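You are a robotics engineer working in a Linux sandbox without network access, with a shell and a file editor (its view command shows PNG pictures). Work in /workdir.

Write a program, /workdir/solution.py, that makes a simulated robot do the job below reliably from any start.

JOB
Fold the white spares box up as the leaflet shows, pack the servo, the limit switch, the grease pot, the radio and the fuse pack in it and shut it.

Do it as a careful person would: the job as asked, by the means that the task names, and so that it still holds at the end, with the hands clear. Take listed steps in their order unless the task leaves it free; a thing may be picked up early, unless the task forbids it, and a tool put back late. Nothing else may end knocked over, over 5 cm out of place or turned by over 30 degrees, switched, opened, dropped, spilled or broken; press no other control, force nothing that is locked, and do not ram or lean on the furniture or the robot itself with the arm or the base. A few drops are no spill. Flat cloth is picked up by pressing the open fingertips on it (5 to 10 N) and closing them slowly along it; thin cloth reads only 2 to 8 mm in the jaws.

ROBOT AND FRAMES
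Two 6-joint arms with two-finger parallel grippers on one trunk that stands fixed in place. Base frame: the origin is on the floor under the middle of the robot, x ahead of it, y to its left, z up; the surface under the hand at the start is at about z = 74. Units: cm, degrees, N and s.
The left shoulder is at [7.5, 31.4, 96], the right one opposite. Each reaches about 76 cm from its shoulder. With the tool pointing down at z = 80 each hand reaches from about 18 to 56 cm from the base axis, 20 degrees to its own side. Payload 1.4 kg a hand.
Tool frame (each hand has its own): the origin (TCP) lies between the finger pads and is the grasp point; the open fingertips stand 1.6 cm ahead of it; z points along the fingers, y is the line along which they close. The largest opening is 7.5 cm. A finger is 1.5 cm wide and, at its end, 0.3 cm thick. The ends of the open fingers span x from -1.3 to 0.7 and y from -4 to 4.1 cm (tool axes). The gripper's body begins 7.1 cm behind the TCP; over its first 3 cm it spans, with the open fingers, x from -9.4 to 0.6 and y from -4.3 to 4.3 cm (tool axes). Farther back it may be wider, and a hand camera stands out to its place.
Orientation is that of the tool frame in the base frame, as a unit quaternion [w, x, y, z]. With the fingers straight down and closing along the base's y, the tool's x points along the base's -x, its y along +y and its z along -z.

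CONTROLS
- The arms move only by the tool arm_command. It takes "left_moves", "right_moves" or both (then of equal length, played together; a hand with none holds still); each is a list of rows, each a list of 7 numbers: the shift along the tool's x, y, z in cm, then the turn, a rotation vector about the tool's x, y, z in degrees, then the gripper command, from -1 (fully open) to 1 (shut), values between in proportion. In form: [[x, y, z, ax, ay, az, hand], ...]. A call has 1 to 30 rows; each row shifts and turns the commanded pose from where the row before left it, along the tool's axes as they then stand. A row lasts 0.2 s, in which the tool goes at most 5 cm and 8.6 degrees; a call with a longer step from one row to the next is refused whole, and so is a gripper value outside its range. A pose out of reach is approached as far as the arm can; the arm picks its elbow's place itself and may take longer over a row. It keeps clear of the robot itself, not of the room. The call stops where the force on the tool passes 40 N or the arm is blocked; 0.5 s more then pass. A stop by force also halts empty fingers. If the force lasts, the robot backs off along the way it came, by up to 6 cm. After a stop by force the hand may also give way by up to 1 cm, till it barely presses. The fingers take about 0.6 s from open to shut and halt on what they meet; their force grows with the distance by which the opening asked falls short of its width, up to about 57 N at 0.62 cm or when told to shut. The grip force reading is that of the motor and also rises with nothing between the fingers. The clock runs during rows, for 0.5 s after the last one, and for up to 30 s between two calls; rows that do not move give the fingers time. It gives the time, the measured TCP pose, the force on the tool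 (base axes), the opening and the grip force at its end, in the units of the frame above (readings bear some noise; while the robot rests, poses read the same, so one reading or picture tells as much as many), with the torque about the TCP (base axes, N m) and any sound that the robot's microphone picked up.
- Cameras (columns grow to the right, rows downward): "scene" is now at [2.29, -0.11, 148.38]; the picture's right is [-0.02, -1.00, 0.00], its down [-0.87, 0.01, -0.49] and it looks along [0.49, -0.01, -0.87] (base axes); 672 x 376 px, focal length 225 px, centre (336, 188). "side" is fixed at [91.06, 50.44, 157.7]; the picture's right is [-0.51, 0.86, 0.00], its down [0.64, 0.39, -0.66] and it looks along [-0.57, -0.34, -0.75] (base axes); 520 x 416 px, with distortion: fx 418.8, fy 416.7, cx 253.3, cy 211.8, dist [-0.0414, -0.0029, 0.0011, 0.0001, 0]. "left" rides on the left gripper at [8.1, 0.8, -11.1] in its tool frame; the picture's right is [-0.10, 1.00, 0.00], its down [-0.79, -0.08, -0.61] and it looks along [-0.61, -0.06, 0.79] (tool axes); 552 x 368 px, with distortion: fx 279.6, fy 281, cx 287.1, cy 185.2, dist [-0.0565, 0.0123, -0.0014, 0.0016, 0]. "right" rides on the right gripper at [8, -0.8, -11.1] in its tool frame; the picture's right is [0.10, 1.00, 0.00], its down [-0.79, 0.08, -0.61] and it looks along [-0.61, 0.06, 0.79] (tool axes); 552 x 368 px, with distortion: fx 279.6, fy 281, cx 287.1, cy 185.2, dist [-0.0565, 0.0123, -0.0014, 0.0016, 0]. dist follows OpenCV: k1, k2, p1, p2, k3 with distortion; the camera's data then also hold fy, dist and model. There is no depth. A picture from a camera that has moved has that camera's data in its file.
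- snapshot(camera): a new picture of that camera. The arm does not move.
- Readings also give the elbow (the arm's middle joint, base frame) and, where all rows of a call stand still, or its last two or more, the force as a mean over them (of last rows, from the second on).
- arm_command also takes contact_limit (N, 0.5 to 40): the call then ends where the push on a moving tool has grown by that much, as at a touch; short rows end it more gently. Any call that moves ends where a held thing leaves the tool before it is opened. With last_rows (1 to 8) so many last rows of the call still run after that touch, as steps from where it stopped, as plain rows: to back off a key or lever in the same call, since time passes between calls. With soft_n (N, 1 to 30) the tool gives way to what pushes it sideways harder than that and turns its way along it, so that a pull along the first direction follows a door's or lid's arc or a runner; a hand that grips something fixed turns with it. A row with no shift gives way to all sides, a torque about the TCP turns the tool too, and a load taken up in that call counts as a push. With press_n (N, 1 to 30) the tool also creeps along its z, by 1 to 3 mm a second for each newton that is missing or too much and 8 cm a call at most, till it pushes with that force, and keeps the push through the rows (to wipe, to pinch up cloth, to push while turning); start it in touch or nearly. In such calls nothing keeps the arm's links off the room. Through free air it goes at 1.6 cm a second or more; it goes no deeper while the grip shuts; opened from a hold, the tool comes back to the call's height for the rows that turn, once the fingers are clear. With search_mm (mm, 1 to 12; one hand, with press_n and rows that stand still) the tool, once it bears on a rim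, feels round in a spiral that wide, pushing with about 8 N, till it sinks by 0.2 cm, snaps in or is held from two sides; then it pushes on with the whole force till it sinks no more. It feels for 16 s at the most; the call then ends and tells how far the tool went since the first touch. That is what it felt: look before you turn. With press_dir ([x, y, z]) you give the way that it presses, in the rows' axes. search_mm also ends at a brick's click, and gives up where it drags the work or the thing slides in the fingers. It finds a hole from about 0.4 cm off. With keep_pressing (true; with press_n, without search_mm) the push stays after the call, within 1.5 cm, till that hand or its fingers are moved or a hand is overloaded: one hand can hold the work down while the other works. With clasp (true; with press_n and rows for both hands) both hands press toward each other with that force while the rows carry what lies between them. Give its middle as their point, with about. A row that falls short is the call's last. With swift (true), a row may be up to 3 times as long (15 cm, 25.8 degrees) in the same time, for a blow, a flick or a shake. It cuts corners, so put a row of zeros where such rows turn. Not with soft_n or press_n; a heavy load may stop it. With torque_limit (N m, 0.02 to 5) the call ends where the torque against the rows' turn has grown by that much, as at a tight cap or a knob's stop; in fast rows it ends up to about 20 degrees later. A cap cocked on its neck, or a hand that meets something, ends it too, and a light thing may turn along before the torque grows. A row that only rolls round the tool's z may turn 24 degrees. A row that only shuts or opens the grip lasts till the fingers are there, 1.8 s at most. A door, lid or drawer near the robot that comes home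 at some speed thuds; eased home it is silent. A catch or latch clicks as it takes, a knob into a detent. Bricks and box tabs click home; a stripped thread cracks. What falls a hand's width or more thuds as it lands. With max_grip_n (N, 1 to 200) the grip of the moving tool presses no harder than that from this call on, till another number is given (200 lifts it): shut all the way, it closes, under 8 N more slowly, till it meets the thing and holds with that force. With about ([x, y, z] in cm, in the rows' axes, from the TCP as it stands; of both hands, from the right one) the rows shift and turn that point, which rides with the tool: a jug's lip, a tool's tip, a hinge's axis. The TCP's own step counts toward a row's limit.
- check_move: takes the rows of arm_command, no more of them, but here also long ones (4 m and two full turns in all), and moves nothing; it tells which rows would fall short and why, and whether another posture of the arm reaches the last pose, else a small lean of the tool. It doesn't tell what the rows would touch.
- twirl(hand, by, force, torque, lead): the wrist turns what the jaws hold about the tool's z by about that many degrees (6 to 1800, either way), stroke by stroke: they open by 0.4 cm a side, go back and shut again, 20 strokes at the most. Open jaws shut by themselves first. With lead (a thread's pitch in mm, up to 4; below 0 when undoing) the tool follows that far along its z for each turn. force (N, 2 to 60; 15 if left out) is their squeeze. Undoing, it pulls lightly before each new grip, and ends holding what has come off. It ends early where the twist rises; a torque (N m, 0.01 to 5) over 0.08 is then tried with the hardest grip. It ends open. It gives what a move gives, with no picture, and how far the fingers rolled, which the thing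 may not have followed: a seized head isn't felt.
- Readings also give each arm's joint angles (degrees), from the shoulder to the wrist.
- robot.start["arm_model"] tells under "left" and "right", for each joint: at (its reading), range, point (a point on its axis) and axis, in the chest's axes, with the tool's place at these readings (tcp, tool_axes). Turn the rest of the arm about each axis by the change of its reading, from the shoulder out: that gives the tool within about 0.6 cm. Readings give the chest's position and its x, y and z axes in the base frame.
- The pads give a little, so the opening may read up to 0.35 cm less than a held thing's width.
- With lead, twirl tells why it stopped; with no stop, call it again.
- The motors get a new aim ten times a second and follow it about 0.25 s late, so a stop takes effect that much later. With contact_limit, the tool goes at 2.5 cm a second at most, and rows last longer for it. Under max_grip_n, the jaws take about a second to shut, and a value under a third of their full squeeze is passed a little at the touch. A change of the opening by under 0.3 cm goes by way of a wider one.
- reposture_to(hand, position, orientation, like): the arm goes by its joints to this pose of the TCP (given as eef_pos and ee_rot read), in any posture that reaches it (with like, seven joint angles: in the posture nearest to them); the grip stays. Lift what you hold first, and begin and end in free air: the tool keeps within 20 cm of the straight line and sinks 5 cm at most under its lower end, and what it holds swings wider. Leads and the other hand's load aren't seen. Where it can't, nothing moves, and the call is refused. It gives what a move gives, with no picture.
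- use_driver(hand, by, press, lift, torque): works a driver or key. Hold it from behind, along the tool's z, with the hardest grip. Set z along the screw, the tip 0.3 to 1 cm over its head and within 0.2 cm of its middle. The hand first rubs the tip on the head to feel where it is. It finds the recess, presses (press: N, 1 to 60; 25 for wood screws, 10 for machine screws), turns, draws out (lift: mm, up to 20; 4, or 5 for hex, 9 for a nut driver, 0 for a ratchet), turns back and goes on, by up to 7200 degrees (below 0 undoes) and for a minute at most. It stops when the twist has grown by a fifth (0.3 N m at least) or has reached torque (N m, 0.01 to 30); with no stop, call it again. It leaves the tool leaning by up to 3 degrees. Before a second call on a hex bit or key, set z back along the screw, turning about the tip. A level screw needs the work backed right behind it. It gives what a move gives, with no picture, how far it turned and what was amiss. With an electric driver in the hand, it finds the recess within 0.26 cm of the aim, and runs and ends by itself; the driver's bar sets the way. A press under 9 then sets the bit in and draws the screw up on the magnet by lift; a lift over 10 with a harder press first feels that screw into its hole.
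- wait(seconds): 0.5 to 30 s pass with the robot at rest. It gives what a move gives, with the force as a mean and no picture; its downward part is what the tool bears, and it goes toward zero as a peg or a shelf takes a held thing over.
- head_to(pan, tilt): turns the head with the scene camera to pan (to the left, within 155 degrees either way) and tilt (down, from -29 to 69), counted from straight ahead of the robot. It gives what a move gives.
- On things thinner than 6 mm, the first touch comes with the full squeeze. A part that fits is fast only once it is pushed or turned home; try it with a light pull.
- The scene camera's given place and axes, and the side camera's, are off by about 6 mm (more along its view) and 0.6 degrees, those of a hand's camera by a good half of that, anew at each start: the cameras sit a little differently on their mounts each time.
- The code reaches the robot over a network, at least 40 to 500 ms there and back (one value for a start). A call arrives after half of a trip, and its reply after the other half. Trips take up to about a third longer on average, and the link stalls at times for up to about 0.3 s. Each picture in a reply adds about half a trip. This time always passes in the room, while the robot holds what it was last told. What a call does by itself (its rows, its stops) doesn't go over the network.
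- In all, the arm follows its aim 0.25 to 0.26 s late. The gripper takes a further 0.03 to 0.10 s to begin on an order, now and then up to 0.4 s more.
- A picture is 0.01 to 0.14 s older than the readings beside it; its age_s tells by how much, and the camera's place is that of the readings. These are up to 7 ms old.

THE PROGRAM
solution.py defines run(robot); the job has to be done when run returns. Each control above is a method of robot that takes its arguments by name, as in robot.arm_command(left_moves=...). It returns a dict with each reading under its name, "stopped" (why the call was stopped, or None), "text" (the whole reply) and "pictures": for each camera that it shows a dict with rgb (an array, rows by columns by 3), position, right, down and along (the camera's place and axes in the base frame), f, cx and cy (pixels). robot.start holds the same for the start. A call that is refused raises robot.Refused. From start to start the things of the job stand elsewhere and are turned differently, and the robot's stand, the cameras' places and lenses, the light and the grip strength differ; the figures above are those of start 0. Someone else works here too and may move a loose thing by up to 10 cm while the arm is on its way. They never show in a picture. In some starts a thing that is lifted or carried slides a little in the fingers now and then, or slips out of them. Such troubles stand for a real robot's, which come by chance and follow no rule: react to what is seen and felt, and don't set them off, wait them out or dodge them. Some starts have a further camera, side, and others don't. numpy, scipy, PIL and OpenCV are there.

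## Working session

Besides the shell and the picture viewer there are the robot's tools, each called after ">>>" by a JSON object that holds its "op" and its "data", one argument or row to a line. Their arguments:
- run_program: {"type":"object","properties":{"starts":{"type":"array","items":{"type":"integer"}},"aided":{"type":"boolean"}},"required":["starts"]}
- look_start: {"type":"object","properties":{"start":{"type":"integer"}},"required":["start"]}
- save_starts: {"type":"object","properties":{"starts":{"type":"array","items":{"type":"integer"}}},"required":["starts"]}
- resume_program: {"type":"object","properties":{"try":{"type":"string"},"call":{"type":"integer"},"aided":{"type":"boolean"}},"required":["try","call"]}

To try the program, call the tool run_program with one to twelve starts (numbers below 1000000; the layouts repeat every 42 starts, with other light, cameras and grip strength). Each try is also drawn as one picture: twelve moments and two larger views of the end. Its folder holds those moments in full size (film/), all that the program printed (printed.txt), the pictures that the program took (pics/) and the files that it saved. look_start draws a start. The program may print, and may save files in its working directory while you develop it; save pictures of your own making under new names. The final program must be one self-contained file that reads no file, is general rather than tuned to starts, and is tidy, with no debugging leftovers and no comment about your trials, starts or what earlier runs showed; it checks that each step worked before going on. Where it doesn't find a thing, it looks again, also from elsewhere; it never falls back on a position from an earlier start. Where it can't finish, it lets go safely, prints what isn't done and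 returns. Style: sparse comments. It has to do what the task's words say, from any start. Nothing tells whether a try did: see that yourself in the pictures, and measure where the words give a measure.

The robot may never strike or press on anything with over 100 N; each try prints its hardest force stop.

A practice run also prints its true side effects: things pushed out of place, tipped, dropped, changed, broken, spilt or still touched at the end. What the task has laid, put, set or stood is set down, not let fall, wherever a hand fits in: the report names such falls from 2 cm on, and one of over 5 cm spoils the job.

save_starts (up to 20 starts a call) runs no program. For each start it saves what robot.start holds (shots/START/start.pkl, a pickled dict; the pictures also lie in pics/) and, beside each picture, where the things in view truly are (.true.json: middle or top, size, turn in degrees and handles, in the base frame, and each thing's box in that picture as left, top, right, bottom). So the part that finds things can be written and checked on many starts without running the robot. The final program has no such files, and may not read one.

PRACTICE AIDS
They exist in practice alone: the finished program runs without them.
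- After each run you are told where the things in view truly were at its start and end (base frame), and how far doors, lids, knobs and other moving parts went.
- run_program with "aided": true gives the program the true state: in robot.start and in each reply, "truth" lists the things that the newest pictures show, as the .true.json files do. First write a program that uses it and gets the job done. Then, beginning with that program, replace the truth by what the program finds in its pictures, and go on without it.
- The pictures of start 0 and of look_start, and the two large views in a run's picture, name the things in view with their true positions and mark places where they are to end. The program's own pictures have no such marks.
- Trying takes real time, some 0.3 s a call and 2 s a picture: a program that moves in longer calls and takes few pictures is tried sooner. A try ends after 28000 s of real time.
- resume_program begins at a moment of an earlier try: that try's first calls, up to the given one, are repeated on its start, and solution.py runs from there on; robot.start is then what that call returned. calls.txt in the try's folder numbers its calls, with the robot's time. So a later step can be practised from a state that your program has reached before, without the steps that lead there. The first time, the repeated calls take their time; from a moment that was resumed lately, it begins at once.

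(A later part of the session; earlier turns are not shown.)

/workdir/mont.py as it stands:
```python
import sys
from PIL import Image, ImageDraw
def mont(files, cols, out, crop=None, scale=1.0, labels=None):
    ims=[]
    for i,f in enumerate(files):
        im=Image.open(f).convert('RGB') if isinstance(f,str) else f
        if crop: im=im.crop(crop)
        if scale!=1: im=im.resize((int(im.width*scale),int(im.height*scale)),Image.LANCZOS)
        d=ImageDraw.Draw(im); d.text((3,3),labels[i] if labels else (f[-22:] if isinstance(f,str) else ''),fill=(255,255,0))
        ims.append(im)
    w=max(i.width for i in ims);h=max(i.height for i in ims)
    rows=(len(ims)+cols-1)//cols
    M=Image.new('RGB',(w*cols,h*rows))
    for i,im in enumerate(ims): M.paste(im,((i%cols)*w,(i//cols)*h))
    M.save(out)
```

View /workdir/v/a.png

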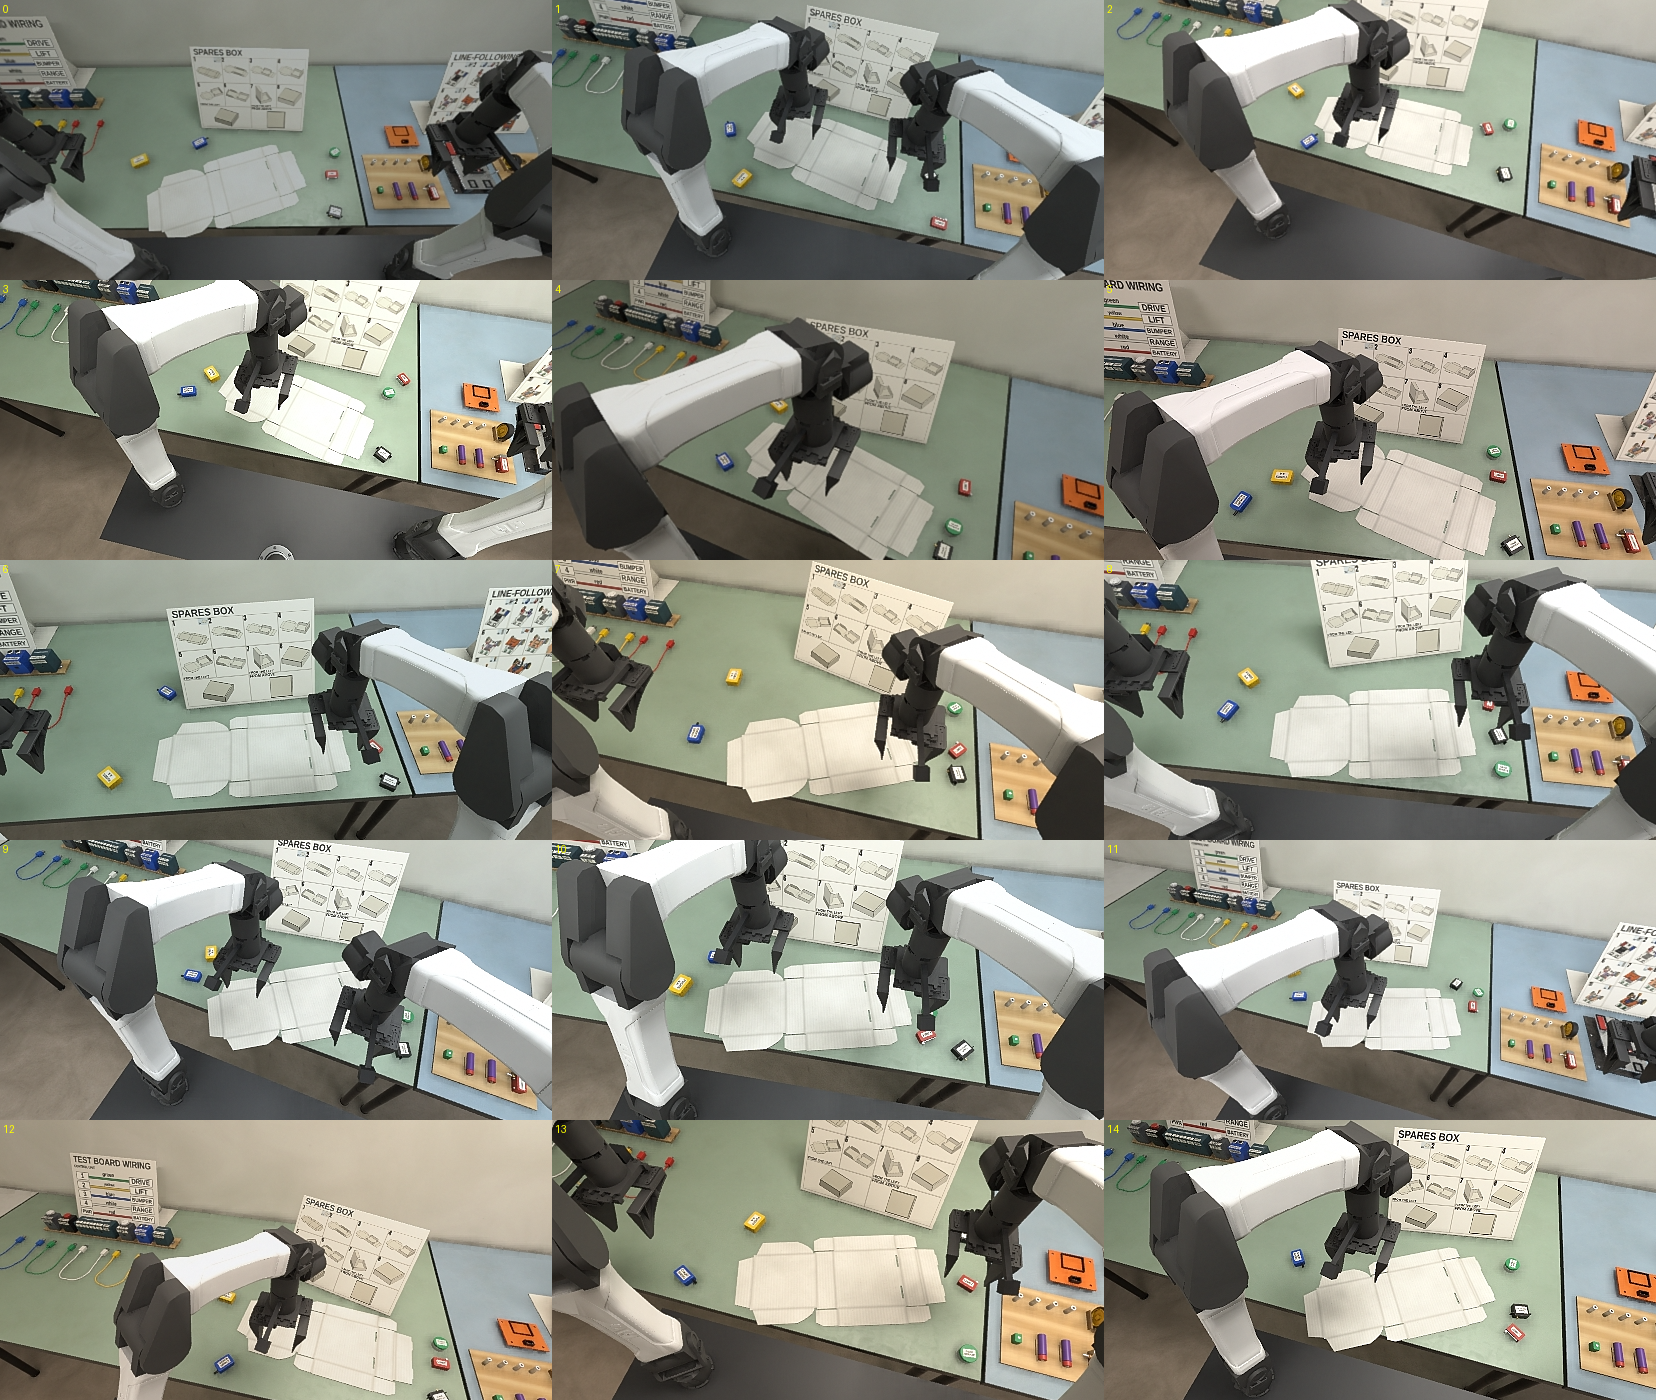

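```bash
cd /workdir; cat > lib0.py <<'E'
import numpy as np, cv2, json, pickle
from scipy.spatial.transform import Rotation as Rot
def qmat(q): return Rot.from_quat([q[1],q[2],q[3],q[0]]).as_matrix()
def rv(v): return Rot.from_rotvec(np.radians(v)).as_matrix()
def torv(R): return np.degrees(Rot.from_matrix(R).as_rotvec())
DOWN=np.diag([-1.,1,-1])
def Rz(a): return rv([0,0,a])
def Ry(a): return rv([0,a,0])
def Rx(a): return rv([a,0,0])
def K(p): return np.array([[p['f'],0,p['cx']],[0,p.get('fy',p['f']),p['cy']],[0,0,1.]])
def camR(p): return np.array([p['right'],p['down'],p['along']],float)
def ray(p,uv):
    n=cv2.undistortPoints(np.array(uv,float).reshape(-1,1,2),K(p),np.array(p.get('dist',np.zeros(5)),float)).reshape(-1,2)
    return np.c_[n,np.ones(len(n))]@camR(p)
def onplane(p,uv,z):
    d=ray(p,uv); o=np.array(p['position'],float)
    return o+d*((z-o[2])/d[:,2])[:,None]
def proj(p,X):
    c=(np.array(X,float).reshape(-1,3)-p['position'])@camR(p).T
    return cv2.projectPoints(c,np.zeros(3),np.zeros(3),K(p),np.array(p.get('dist',np.zeros(5)),float))[0].reshape(-1,2)
E
python3 - <<'E'
from lib0 import *
s=pickle.load(open('shots/0/start.pkl','rb'))
p=s['pictures']['scene']
print(onplane(p,[(262,148),(362,151)],74))
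print(onplane(p,[(250,67),(369,69)],94))
print(onplane(p,[(250,67),(369,69)],98))
E
cat > solution.py <<'E'
import sys, os
print(os.getcwd(), os.listdir('.'), __file__ if '__file__' in globals() else None)
import numpy as np, cv2, json, pickle, time
from scipy.spatial.transform import Rotation as Rot
def qmat(q): return Rot.from_quat([q[1],q[2],q[3],q[0]]).as_matrix()
def rv(v): return Rot.from_rotvec(np.radians(v)).as_matrix()
def torv(R): return np.degrees(Rot.from_matrix(R).as_rotvec())
DOWN=np.diag([-1.,1,-1])
def run(robot):
    try:
        print(os.listdir('/workdir'))
    except Exception as e: print(e)
    print([a for a in dir(robot) if not a.startswith('_')])
    st=robot.start
    print(json.dumps(st.get('truth'))[:3000])
    cmd={h:(np.array(st[h+'_eef_pos']),qmat(st[h+'_ee_rot'])) for h in('left','right')}
    def go(h,p,R,g=-1):
        p0,R0=cmd[h]; p=np.array(p,float)
        w=torv(R0.T@R); n=int(max(np.linalg.norm(p-p0)/3,np.linalg.norm(w)/7))+1
        rows=[];Rc=R0
        for i in range(n):
            rows.append([*(Rc.T@(p-p0)/n),*(w/n),g]); Rc=Rc@rv(w/n)
        rows=[[float(x) for x in r] for r in rows]
        t=time.time()
        r=robot.arm_command(**{h+'_moves':rows})
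        cmd[h]=(p,R)
        print(h,p,'->',r[h+'_eef_pos'],np.round(torv(R.T@qmat(r[h+'_ee_rot'])),1),r['stopped'],r['time'],list(r['pictures']),time.time()-t)
        return r
    r=go('left',[40,20,100],DOWN); print(r['text'])
    for p,a in [([50,14,92],-25),([56,16,90],-25),([56,6,90],-25),([57,16,84],-20),([57,6,84],-20),([58,18,94],-25),([58,11,94],-25),([58,4,94],-25)]:
        go('left',p,rv([0,a,0])@DOWN)
        t=time.time();r=robot.snapshot(camera='left');print(time.time()-t)
    print(r['text'])
    for p,a in [([45,10,95],20),([45,-4,90],20),([40,22,90],20),([36,34,90],20)]:
        go('left',p,rv([0,0,18])@rv([0,a,0])@DOWN)
        r=robot.snapshot(camera='left')
    print(json.dumps(r.get('truth'))[:3000])
E
```

```text
[[ 64.05026397  30.03557525  74.        ]
 [ 61.76429792 -11.93610631  74.        ]]
[[ 88.65342824  32.63592008  94.        ]
 [ 86.58213189 -14.502409    94.        ]]
[[ 82.30084065  30.2272463   98.        ]
 [ 80.38190152 -13.44375442  98.        ]]
```

```bash
cd /workdir; python3 - <<'E'
s=open('solution.py').read()
s=s.replace("[([50,14,92],-25),([56,16,90],-25),([56,6,90],-25),([57,16,84],-20),([57,6,84],-20),([58,18,94],-25),([58,11,94],-25),([58,4,94],-25)]","[([55,10,100],-35),([68,21,99],-42),([67,0,99],-42),([63,0,91],-42),([64,21,91],-42),([58,10,84],-35),([50,10,90],-10)]")
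open('solution.py','w').write(s)
E
```

```text
(no output)
```

>>> {"op": "run_program", "data": {
  "starts": [0],
  "aided": true
}}

```text
start 0: the program ran to its end; ended at 22 s after 23 calls; force stops 0; side effects: none; picture: runs/004_start0/film.png
truly, at the start (base frame, cm): white spares box middle [38.1, 9.9, 74.1], turned 18.0 degrees; servo middle [26.2, -19.6, 75.0], turned 72.0 degrees; white spares box inside top [38.1, 10.1, 74.3], turned 18.0 degrees; limit switch middle [40.3, -20.5, 74.9], turned 91.0 degrees; grease pot middle [49.9, -22.8, 75.2], turned -59.0 degrees; radio middle [55.7, 29.5, 75.0], turned -58.0 degrees; fuse pack middle [47.1, 51.4, 75.1], turned 119.0 degrees; battery cell middle [33.5, -42.5, 75.7], turned -90.0 degrees; white spares box lid flap middle [27.8, 41.7, 74.1], turned to 0.0 degrees (shut 90.0, open 0.0); battery cell middle [33.5, -48.0, 75.7], turned -90.0 degrees; line sensor middle [34.0, -36.5, 75.8], turned -90.0 degrees; gear motor middle [33.0, -54.5, 75.9], turned -90.0 degrees; parts board middle [38.5, -46.5, 75.0], turned -90.0 degrees; long spacer middle [45.0, -44.8, 76.3], turned -90.0 degrees; long spacer middle [45.0, -40.6, 76.3], turned -90.0 degrees; long spacer middle [45.0, -49.0, 76.3], turned -90.0 degrees
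truly, at the end (base frame, cm): white spares box middle [38.1, 9.9, 74.1], turned 18.0 degrees; servo middle [26.2, -19.6, 75.0], turned 72.0 degrees; white spares box inside top [38.1, 10.1, 74.3], turned 18.0 degrees; limit switch middle [40.3, -20.5, 74.9], turned 91.0 degrees; grease pot middle [49.9, -22.8, 75.2], turned -59.0 degrees; radio middle [55.7, 29.5, 75.0], turned -58.0 degrees; fuse pack middle [47.1, 51.4, 75.1], turned 119.0 degrees; white spares box lid flap middle [27.8, 41.7, 74.1], turned to 0.0 degrees (shut 90.0, open 0.0); white spares box right lid wing middle [40.6, 35.0, 74.1], turned to 0.0 degrees (shut 90.0, open 0.0); battery cell middle [33.5, -42.5, 75.7], turned -90.0 degrees; battery cell middle [33.5, -48.0, 75.7], turned -90.0 degrees; white spares box lid middle [31.1, 31.5, 74.1], turned to 0.0 degrees (shut 90.0, open 0.0); line sensor middle [34.0, -36.5, 75.8], turned -90.0 degrees; gear motor middle [33.0, -54.5, 75.9], turned -90.0 degrees; parts board middle [38.5, -46.5, 75.0], turned -90.0 degrees; long spacer middle [45.0, -44.8, 76.3], turned -90.0 degrees
truly, parts that move: white spares box lid flap turns from 90 (shut) to 0 (open) degrees: 0 at the start, 0 to 0 on the way, 0 at the end; white spares box back wall turns from 90 (shut) to 0 (open) degrees: -0 at the start, -0 to -0 on the way, -0 at the end; white spares box right back ear turns from 90 (shut) to 0 (open) degrees: 0 at the start, 0 to 0 on the way, 0 at the end; white spares box right side turns from 90 (shut) to 0 (open) degrees: 0 at the start, 0 to 0 on the way, 0 at the end; white spares box right front ear turns from 90 (shut) to 0 (open) degrees: -0 at the start, -0 to -0 on the way, -0 at the end; white spares box right lid wing turns from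 90 (shut) to 0 (open) degrees: 0 at the start, 0 to 0 on the way, 0 at the end; white spares box lid turns from 90 (shut) to 0 (open) degrees: 0 at the start, 0 to 0 on the way, 0 at the end; white spares box front wall turns from 90 (shut) to 0 (open) degrees: -0 at the start, -0 to -0 on the way, -0 at the end

left [40. 22. 90.] -> [41.41, 39.28, 88.09] [ -0.9 -11.9   7. ] None 19.7 [] 1.5622565746307373
left [36. 34. 90.] -> [39.1, 51.84, 87.94] [ -1.  -12.1   7. ] None 21.4 [] 1.0623149871826172
[{"name": "white spares box", "centre": [38.1, 9.9, 74.1], "size": [17.3, 18.3, 0.3], "yaw": 18.0, "tilt": 0, "foot_top_z": [74.0, 74.3]}, {"name": "servo", "centre": [26.2, -19.6, 75.0], "size": [5.4, 4.1, 2.0], "yaw": 72.0, "tilt": 0, "foot_top_z": [74.0, 76.0]}, {"name": "white spares box inside", "top": [38.1, 10.1, 74.3], "size": [14.6, 14.6], "yaw": 18.0}, {"name": "limit switch", "centre": [40.3, -20.5, 74.9], "size": [4.2, 3.5, 1.8], "yaw": 91.0, "tilt": 0, "foot_top_z": [74.0, 75.8]}, {"name": "grease pot", "centre": [49.9, -22.8, 75.2], "size": [4.2, 4.2, 2.4], "yaw": -59.0, "tilt": 0, "foot_top_z": [74.0, 76.4]}, {"name": "radio", "centre": [55.7, 29.5, 75.0], "size": [6.6, 3.4, 2.0], "yaw": -58.0, "tilt": 0, "foot_top_z": [74.0, 76.0]}, {"name": "fuse pack", "centre": [47.1, 51.4, 75.1], "size": [5.4, 3.6, 2.2], "yaw": 119.0, "tilt": 0, "foot_top_z": [74.0, 76.2]}, {"name": "white spares box lid flap", "centre": [27.8, 41.7, 74.1], "handles": [[27.4, 42.9, 74.1]], "moves": "turns", "axis": [0.95, 0.31, 0.0], "pivot": [28.4, 39.7, 74.1], "now": 0.0, "shut_open": [90.0, 0.0]}, {"name": "white spares box right lid wing", "centre": [40.6, 35.0, 74.1], "handles": [[41.6, 36.5, 74.1]], "moves": "turns", "axis": [0.31, -0.95, 0.0], "pivot": [38.9, 34.1, 74.1], "now": 0.0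, "shut_open": [90.0, 0.0]}, {"name": "battery cell", "centre": [33.5, -42.5, 75.7], "size": [1.8, 6.4, 1.8], "yaw": -90.0, "tilt": 0, "foot_top_z": [74.8, 76.6]}, {"name": "battery cell", "centre": [33.5, -48.0, 75.7], "size": [1.8, 6.4, 1.8], "yaw": -90.0, "tilt": 0, "foot_top_z": [74.8, 76.6]}, {"name": "white spares box lid", "centre": [31.1, 31.5, 74.1], "moves": "turns", "axis": [0.95, 0.31, 0.0], "pivot": [33.8, 23.3, 74.1], "now": 0.0, "shut_open": [90.0, 0.0]}, {"name": "line sensor", "centre": [34.0, -36.5, 75.8], "size": [1.5, 2.1, 2.0], "yaw": -90.0, "tilt": 0, "foot_top_z": [74.8, 76.8]}, {"name": "gear motor", "centre": [33.0, -54.5, 75.9], "size": [2.1, 5.5, 2.2], "yaw": -90.0, "tilt": 0, "foot_top_z": [74.8, 77.0]}, {"name": "parts board", "centre": [38.5, -46.5, 75.0], "size": [26.0, 22.0, 2.1], "yaw": -90.0, "tilt": 0, "foot_top_z": [74.0, 76.1]}, {"name": "long spacer", "centre": [45.0, -44.8, 76.3], "size": [1.2, 1.2, 3.0], "yaw": -90.0, "tilt": 0, "foot_top_z": [74.8, 77.8]}]
```

```bash
cd /workdir; ls runs/004_start0 runs/004_start0/*/; cut -c1-400 runs/004_start0/printed.txt; cat runs/004_start0/calls.txt | head
```

```text
runs/004_start0:
calls.txt
film
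film.png
pics
printed.txt
solution.py

runs/004_start0/film/:
00_0s.png
01_0s.png
02_5s.png
03_5s.png
04_5s.png
05_11s.png
06_11s.png
07_17s.png
08_17s.png
09_17s.png
10_22s.png
11_22s.png

runs/004_start0/pics/:
000_left.json
000_left.png
000_right.json
000_right.png
000_scene.json
000_scene.png
000_side.json
000_side.png
004_left.json
004_left.png
006_left.json
006_left.png
008_left.json
008_left.png
010_left.json
010_left.png
013_left.json
013_left.png
015_left.json
015_left.png
017_left.json
017_left.png
019_left.json
019_left.png
022_left.json
022_left.png
024_left.json
024_left.png
026_left.json
026_left.png
/workdir/runs/004_start0 ['.link', 'solution.py', 'printed.txt', 'pics'] solution.py
['shots', 'solution.py', 'v', 'lib0.py', 'mont.py', 'pics', 'start0', 'runs']
['Refused', 'start']
[{"name": "white spares box", "centre": [38.1, 9.9, 74.1], "size": [17.3, 18.3, 0.3], "yaw": 18.0, "tilt": 0, "foot_top_z": [74.0, 74.3]}, {"name": "servo", "centre": [26.2, -19.6, 75.0], "size": [5.4, 4.1, 2.0], "yaw": 72.0, "tilt": 0, "foot_top_z": [74.0, 76.0]}, {"name": "white spares box inside", "top": [38.1, 10.1, 74.3], "size": [14.6, 14.6], "yaw": 18.0}, {"name": "limit switch", "centre": 
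left [ 40.  20. 100.] -> [40.25, 19.96, 99.94] [ 0.6 -0.9  0.9] None 3.2 [] 2.0319526195526123
time: 3.2
left_eef_pos: [40.25, 19.96, 99.94]
left_ee_rot: [0.008, 0.008, 1.0, -0.005]
left_wrist_force: [-7.1, 2.3, -2.9]
left_wrist_torque: [-0.04, -0.01, -0.01]
left_width: 7.49
left_gripper_force: 0.1
left_joint angles: [14.5, 28.9, 0.0, 63.6, 86.4, 89.7, 13.6]
left_elbow: [20.22, 26.01, 119.4]
right_eef_pos: [28.17, -43.0, 100.14]
right_ee_rot: [-0.001, 0.004, 1.0, -0.002]
right_wrist_force: [-0.3, 0.0, -1.6]
right_wrist_torque: [-0.01, 0.01, 0.01]
right_width: 7.5
right_gripper_force: 0.0
right_joint angles: [-26.0, 5.4, 0.0, 94.2, 80.5, 90.3, -25.4]
right_elbow: [10.09, -32.0, 122.53]
left joints allow a turn about the tool's z of: [140.0, -100.0]
chest position: [0.0, -0.01, 96.0]
chest axes: [[1.0, 0.0, 0.0], [0.0, 1.0, 0.0], [0.0, 0.0, 1.0]]
head pan, tilt: [-1.0, 60.6]
left [ 55.  10. 100.] -> [54.44, 9.99, 100.0] [0.7 1.4 0.6] None 5.1 [] 1.155731439590454
1.1529886722564697
left [68. 21. 99.] -> [64.08, 17.62, 99.31] [-0.3  1.5 -0.5] None 6.8 [] 0.935227632522583
0.7100460529327393
left [67.  0. 99.] -> [63.71, 16.8, 99.01] [0.2 2.  0.2] None 7.7 [] 0.6519570350646973
0.7312819957733154
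left [63.  0. 91.] -> [58.38, 17.05, 90.35] [-0.1  5.4  0.9] None 9.0 [] 0.8318064212799072
0.7301070690155029
left [64. 21. 91.] -> [60.44, 37.89, 91.42] [-1.1  1.3 -0.8] None 11.2 [] 1.433349609375
1.0805723667144775
left [58. 10. 84.] -> [53.73, 26.55, 84.0] [1.  3.1 0.8] None 12.9 [] 0.9426405429840088
0.7438008785247803
left [50. 10. 90.] -> [47.26, 26.78, 90.68] [-0.1 -0.4  0.4] None 14.4 [] 0.917454719543457
0.8660914897918701
taken
left [45. 10. 95.] -> [44.14, 26.86, 93.36] [ -1.4 -13.1   8.8] None 15.6 [] 0.8629872798919678
left [45. -4. 90.] -> [42.47, 13.29, 88.11] [ -1.6 -11.1   8.6] None 17.3 [] 1.058781385421753
left [40. 22. 90.] -> [41.41, 39.28, 88.09] [ -0.9 -11.9   7. ] None 19.7 [] 1.5622565746307373
left [36. 34. 90.] -> [39.1, 51.84, 87.94] [ -1.  -12.1   7. ] None 21.4 [] 1.0623149871826172
[{"name": "white spares box", "centre": [38.1, 9.9, 74.1], "size": [17.3, 18.3, 0.3], "yaw": 18.0, "tilt": 0, "foot_top_z": [74.0, 74.3]}, {"name": "servo", "centre": [26.2, -19.6, 75.0], "size": [5.4, 4.1, 2.0], "yaw": 72.0, "tilt": 0, "foot_top_z": [74.0, 76.0]}, {"name": "white spares box inside", "top": [38.1, 10.1, 74.3], "size": [14.6, 14.6], "yaw": 18.0}, {"name": "limit switch", "centre": 
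1 3.2 s arm_command
2 5.1 s arm_command
3 5.2 s snapshot
4 6.8 s arm_command
5 6.8 s snapshot
6 7.7 s arm_command
7 7.7 s snapshot
8 9.0 s arm_command
9 9.0 s snapshot
10 11.2 s arm_command
```

```bash
cd /workdir; python3 -c "
from mont import *
ims=[Image.open(f'runs/004_start0/pics/{i:03d}_left.png').rotate(180) for i in (4,6,8,10,13,15)]
mont(ims,2,'v/a.png',scale=1.5)
"
```

```text
(no output)
```

View /workdir/v/a.png

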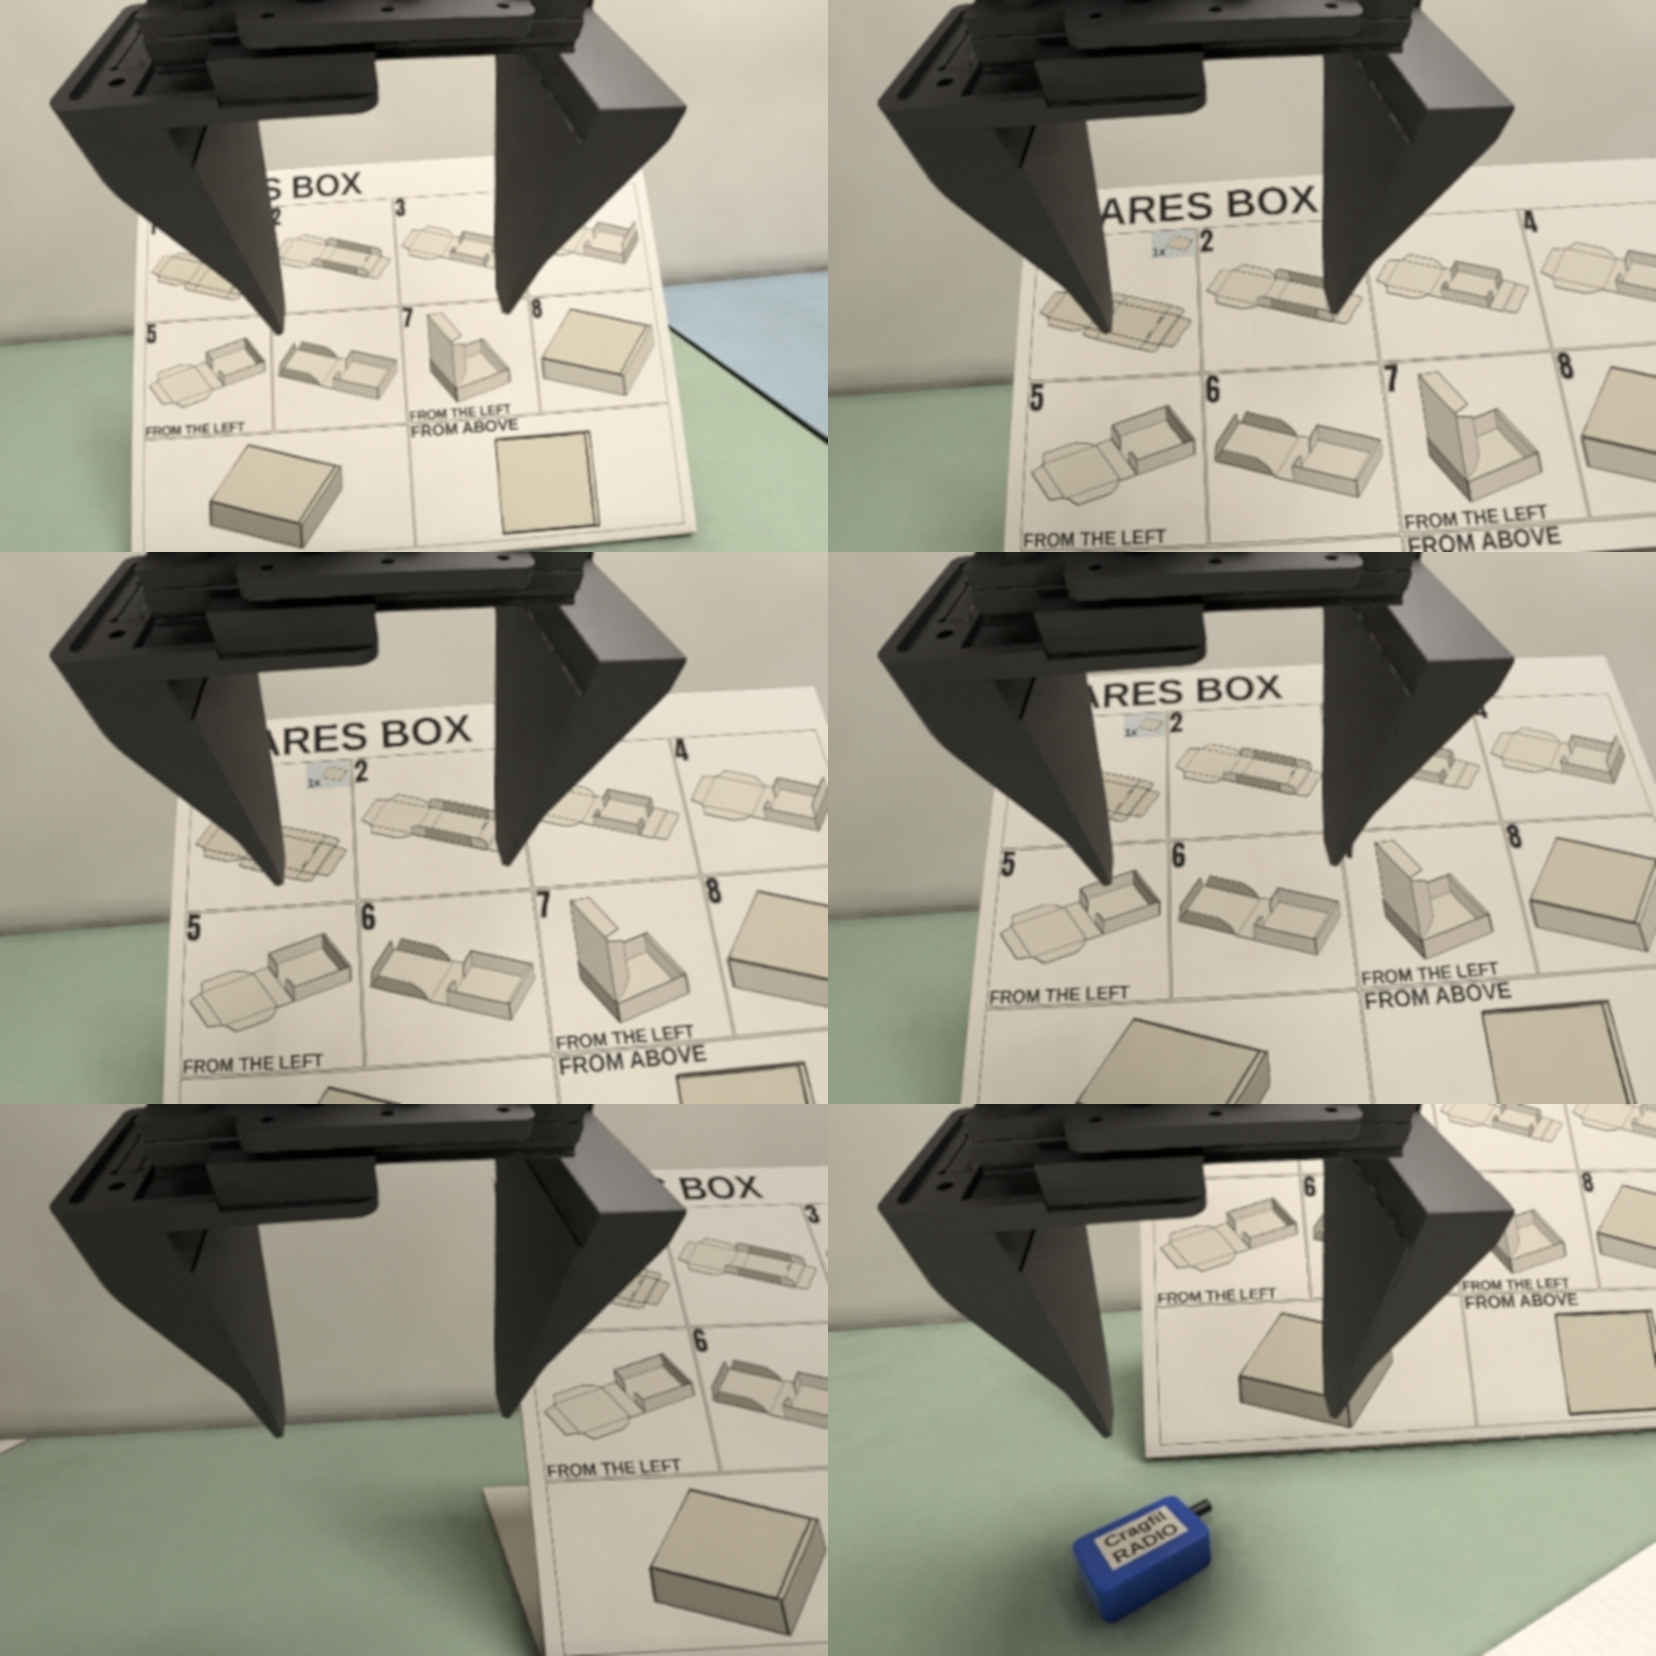

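```bash
cd /workdir; python3 -c "
from mont import *
a=Image.open(f'runs/004_start0/pics/006_left.png').rotate(180)
b=Image.open(f'runs/004_start0/pics/010_left.png').rotate(180)
ims=[a.crop((130,150,500,350)).resize((1480,800),Image.BICUBIC), b.crop((330,100,552,220)).resize((888,480),Image.BICUBIC)]
M=Image.new('RGB',(1480,1280));M.paste(ims[0],(0,0));M.paste(ims[1],(0,800));M.save('v/a.png')
"
python3 - <<'E'
from lib0 import *
from mont import *
import glob
def truth(i):
    T={}
    for f in glob.glob(f'shots/{i}/pics/*.true.json'):
        for t in json.load(open(f))['things']: T[t['name']]=t
    return T
# collect hinge data in the box frame
D={}
for i in range(42):
    T=truth(i); b=T['white spares box']; R=Rz(b['yaw']); c=np.array(T['white spares box inside']['top']);c[2]=74
    for n,t in T.items():
        if 'pivot' in t and 'spares' in n:
            D.setdefault(n,[]).append(np.r_[R.T@(np.array(t['pivot'])-c),R.T@np.array(t['axis']),R.T@(np.array(t['centre'])-c)])
    D.setdefault('ctr',[]).append(R.T@(np.array(b['centre'])-c))
for n,v in D.items(): print(n,len(v),np.round(np.mean(v,0),2))
ys=[truth(i)['white spares box'] for i in range(42)]
print(np.min([y['centre'] for y in ys],0),np.max([y['centre'] for y in ys],0),sorted(y['yaw'] for y in ys))
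print([i for i in range(42) if 'side' not in pickle.load(open(f'shots/{i}/start.pkl','rb'))['pictures']])
ims=[]
for i,c in [(6,'scene'),(8,'scene'),(13,'scene'),(8,'side')]:
    T=truth(i); b=T['white spares box']; R=Rz(b['yaw']); o=np.array(T['white spares box inside']['top'])
    p=pickle.load(open(f'shots/{i}/start.pkl','rb'))['pictures'][c]
    s=12
    v,u=np.meshgrid(np.arange(40,-25,-1/s),np.arange(16,-16,-1/s))
    X=np.c_[u.ravel(),v.ravel(),0*u.ravel()]@R.T+o
    m=proj(p,X).reshape(*u.shape,2).astype(np.float32)
    ims.append(Image.fromarray(cv2.remap(p['rgb'],m,None,cv2.INTER_CUBIC)))
mont(ims,2,'v/b.png')
E
```

```text
white spares box lid flap 17 [-1.000e-02  3.118e+01  1.000e-01  1.000e+00  0.000e+00  0.000e+00
 -0.000e+00  3.320e+01  1.000e-01]
ctr 42 [ 0.   -0.17  0.1 ]
white spares box left back ear 31 [-11.17   8.64   0.1    1.    -0.     0.   -11.09  11.4    0.1 ]
white spares box inner wall 18 [-1.000e-02 -1.492e+01  1.000e-01 -1.000e+00  0.000e+00  0.000e+00
 -1.000e-02 -1.734e+01  1.000e-01]
white spares box left front ear 23 [-11.19  -8.97   0.1   -1.     0.     0.   -11.11 -11.9    0.1 ]
white spares box wall top 18 [-0.000e+00 -1.424e+01  1.000e-01 -1.000e+00  0.000e+00  0.000e+00
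 -1.000e-02 -1.460e+01  1.000e-01]
white spares box back wall 21 [ 1.000e-02  8.980e+00  1.000e-01  1.000e+00 -0.000e+00  0.000e+00
  1.000e-02  1.144e+01  1.000e-01]
white spares box front wall 21 [ 0.00e+00 -9.33e+00  1.00e-01 -1.00e+00  0.00e+00  0.00e+00  1.00e-02
 -1.18e+01  1.00e-01]
white spares box left side 28 [ -8.65  -0.15   0.1    0.     1.     0.   -11.11  -0.16   0.1 ]
white spares box left lid wing 20 [ -8.21  22.54   0.1   -0.     1.     0.   -10.14  22.85   0.1 ]
white spares box lid 18 [-0.000e+00  1.387e+01  1.000e-01  1.000e+00  0.000e+00  0.000e+00
 -1.000e-02  2.255e+01  1.000e-01]
white spares box right front ear 6 [ 11.17  -9.     0.1   -1.     0.     0.    11.09 -11.92   0.1 ]
white spares box right side 6 [ 8.65 -0.2   0.1  -0.   -1.    0.   11.12 -0.23  0.1 ]
white spares box right lid wing 7 [ 8.16 22.57  0.1   0.   -1.    0.   10.1  22.88  0.1 ]
white spares box right back ear 4 [11.13  8.62  0.1   1.    0.    0.   11.03 11.43  0.1 ]
[ 33.3 -13.5  74.1] [53.1 18.9 74.1] [-179.0, -26.0, -25.0, -20.0, -19.0, -17.0, -17.0, -15.0, -15.0, -14.0, -12.0, -12.0, -11.0, -10.0, -7.0, -6.0, -5.0, -4.0, -4.0, -1.0, 1.0, 2.0, 2.0, 8.0, 9.0, 10.0, 11.0, 11.0, 12.0, 13.0, 14.0, 15.0, 16.0, 17.0, 18.0, 18.0, 23.0, 25.0, 29.0, 32.0, 33.0, 36.0]
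[]
```

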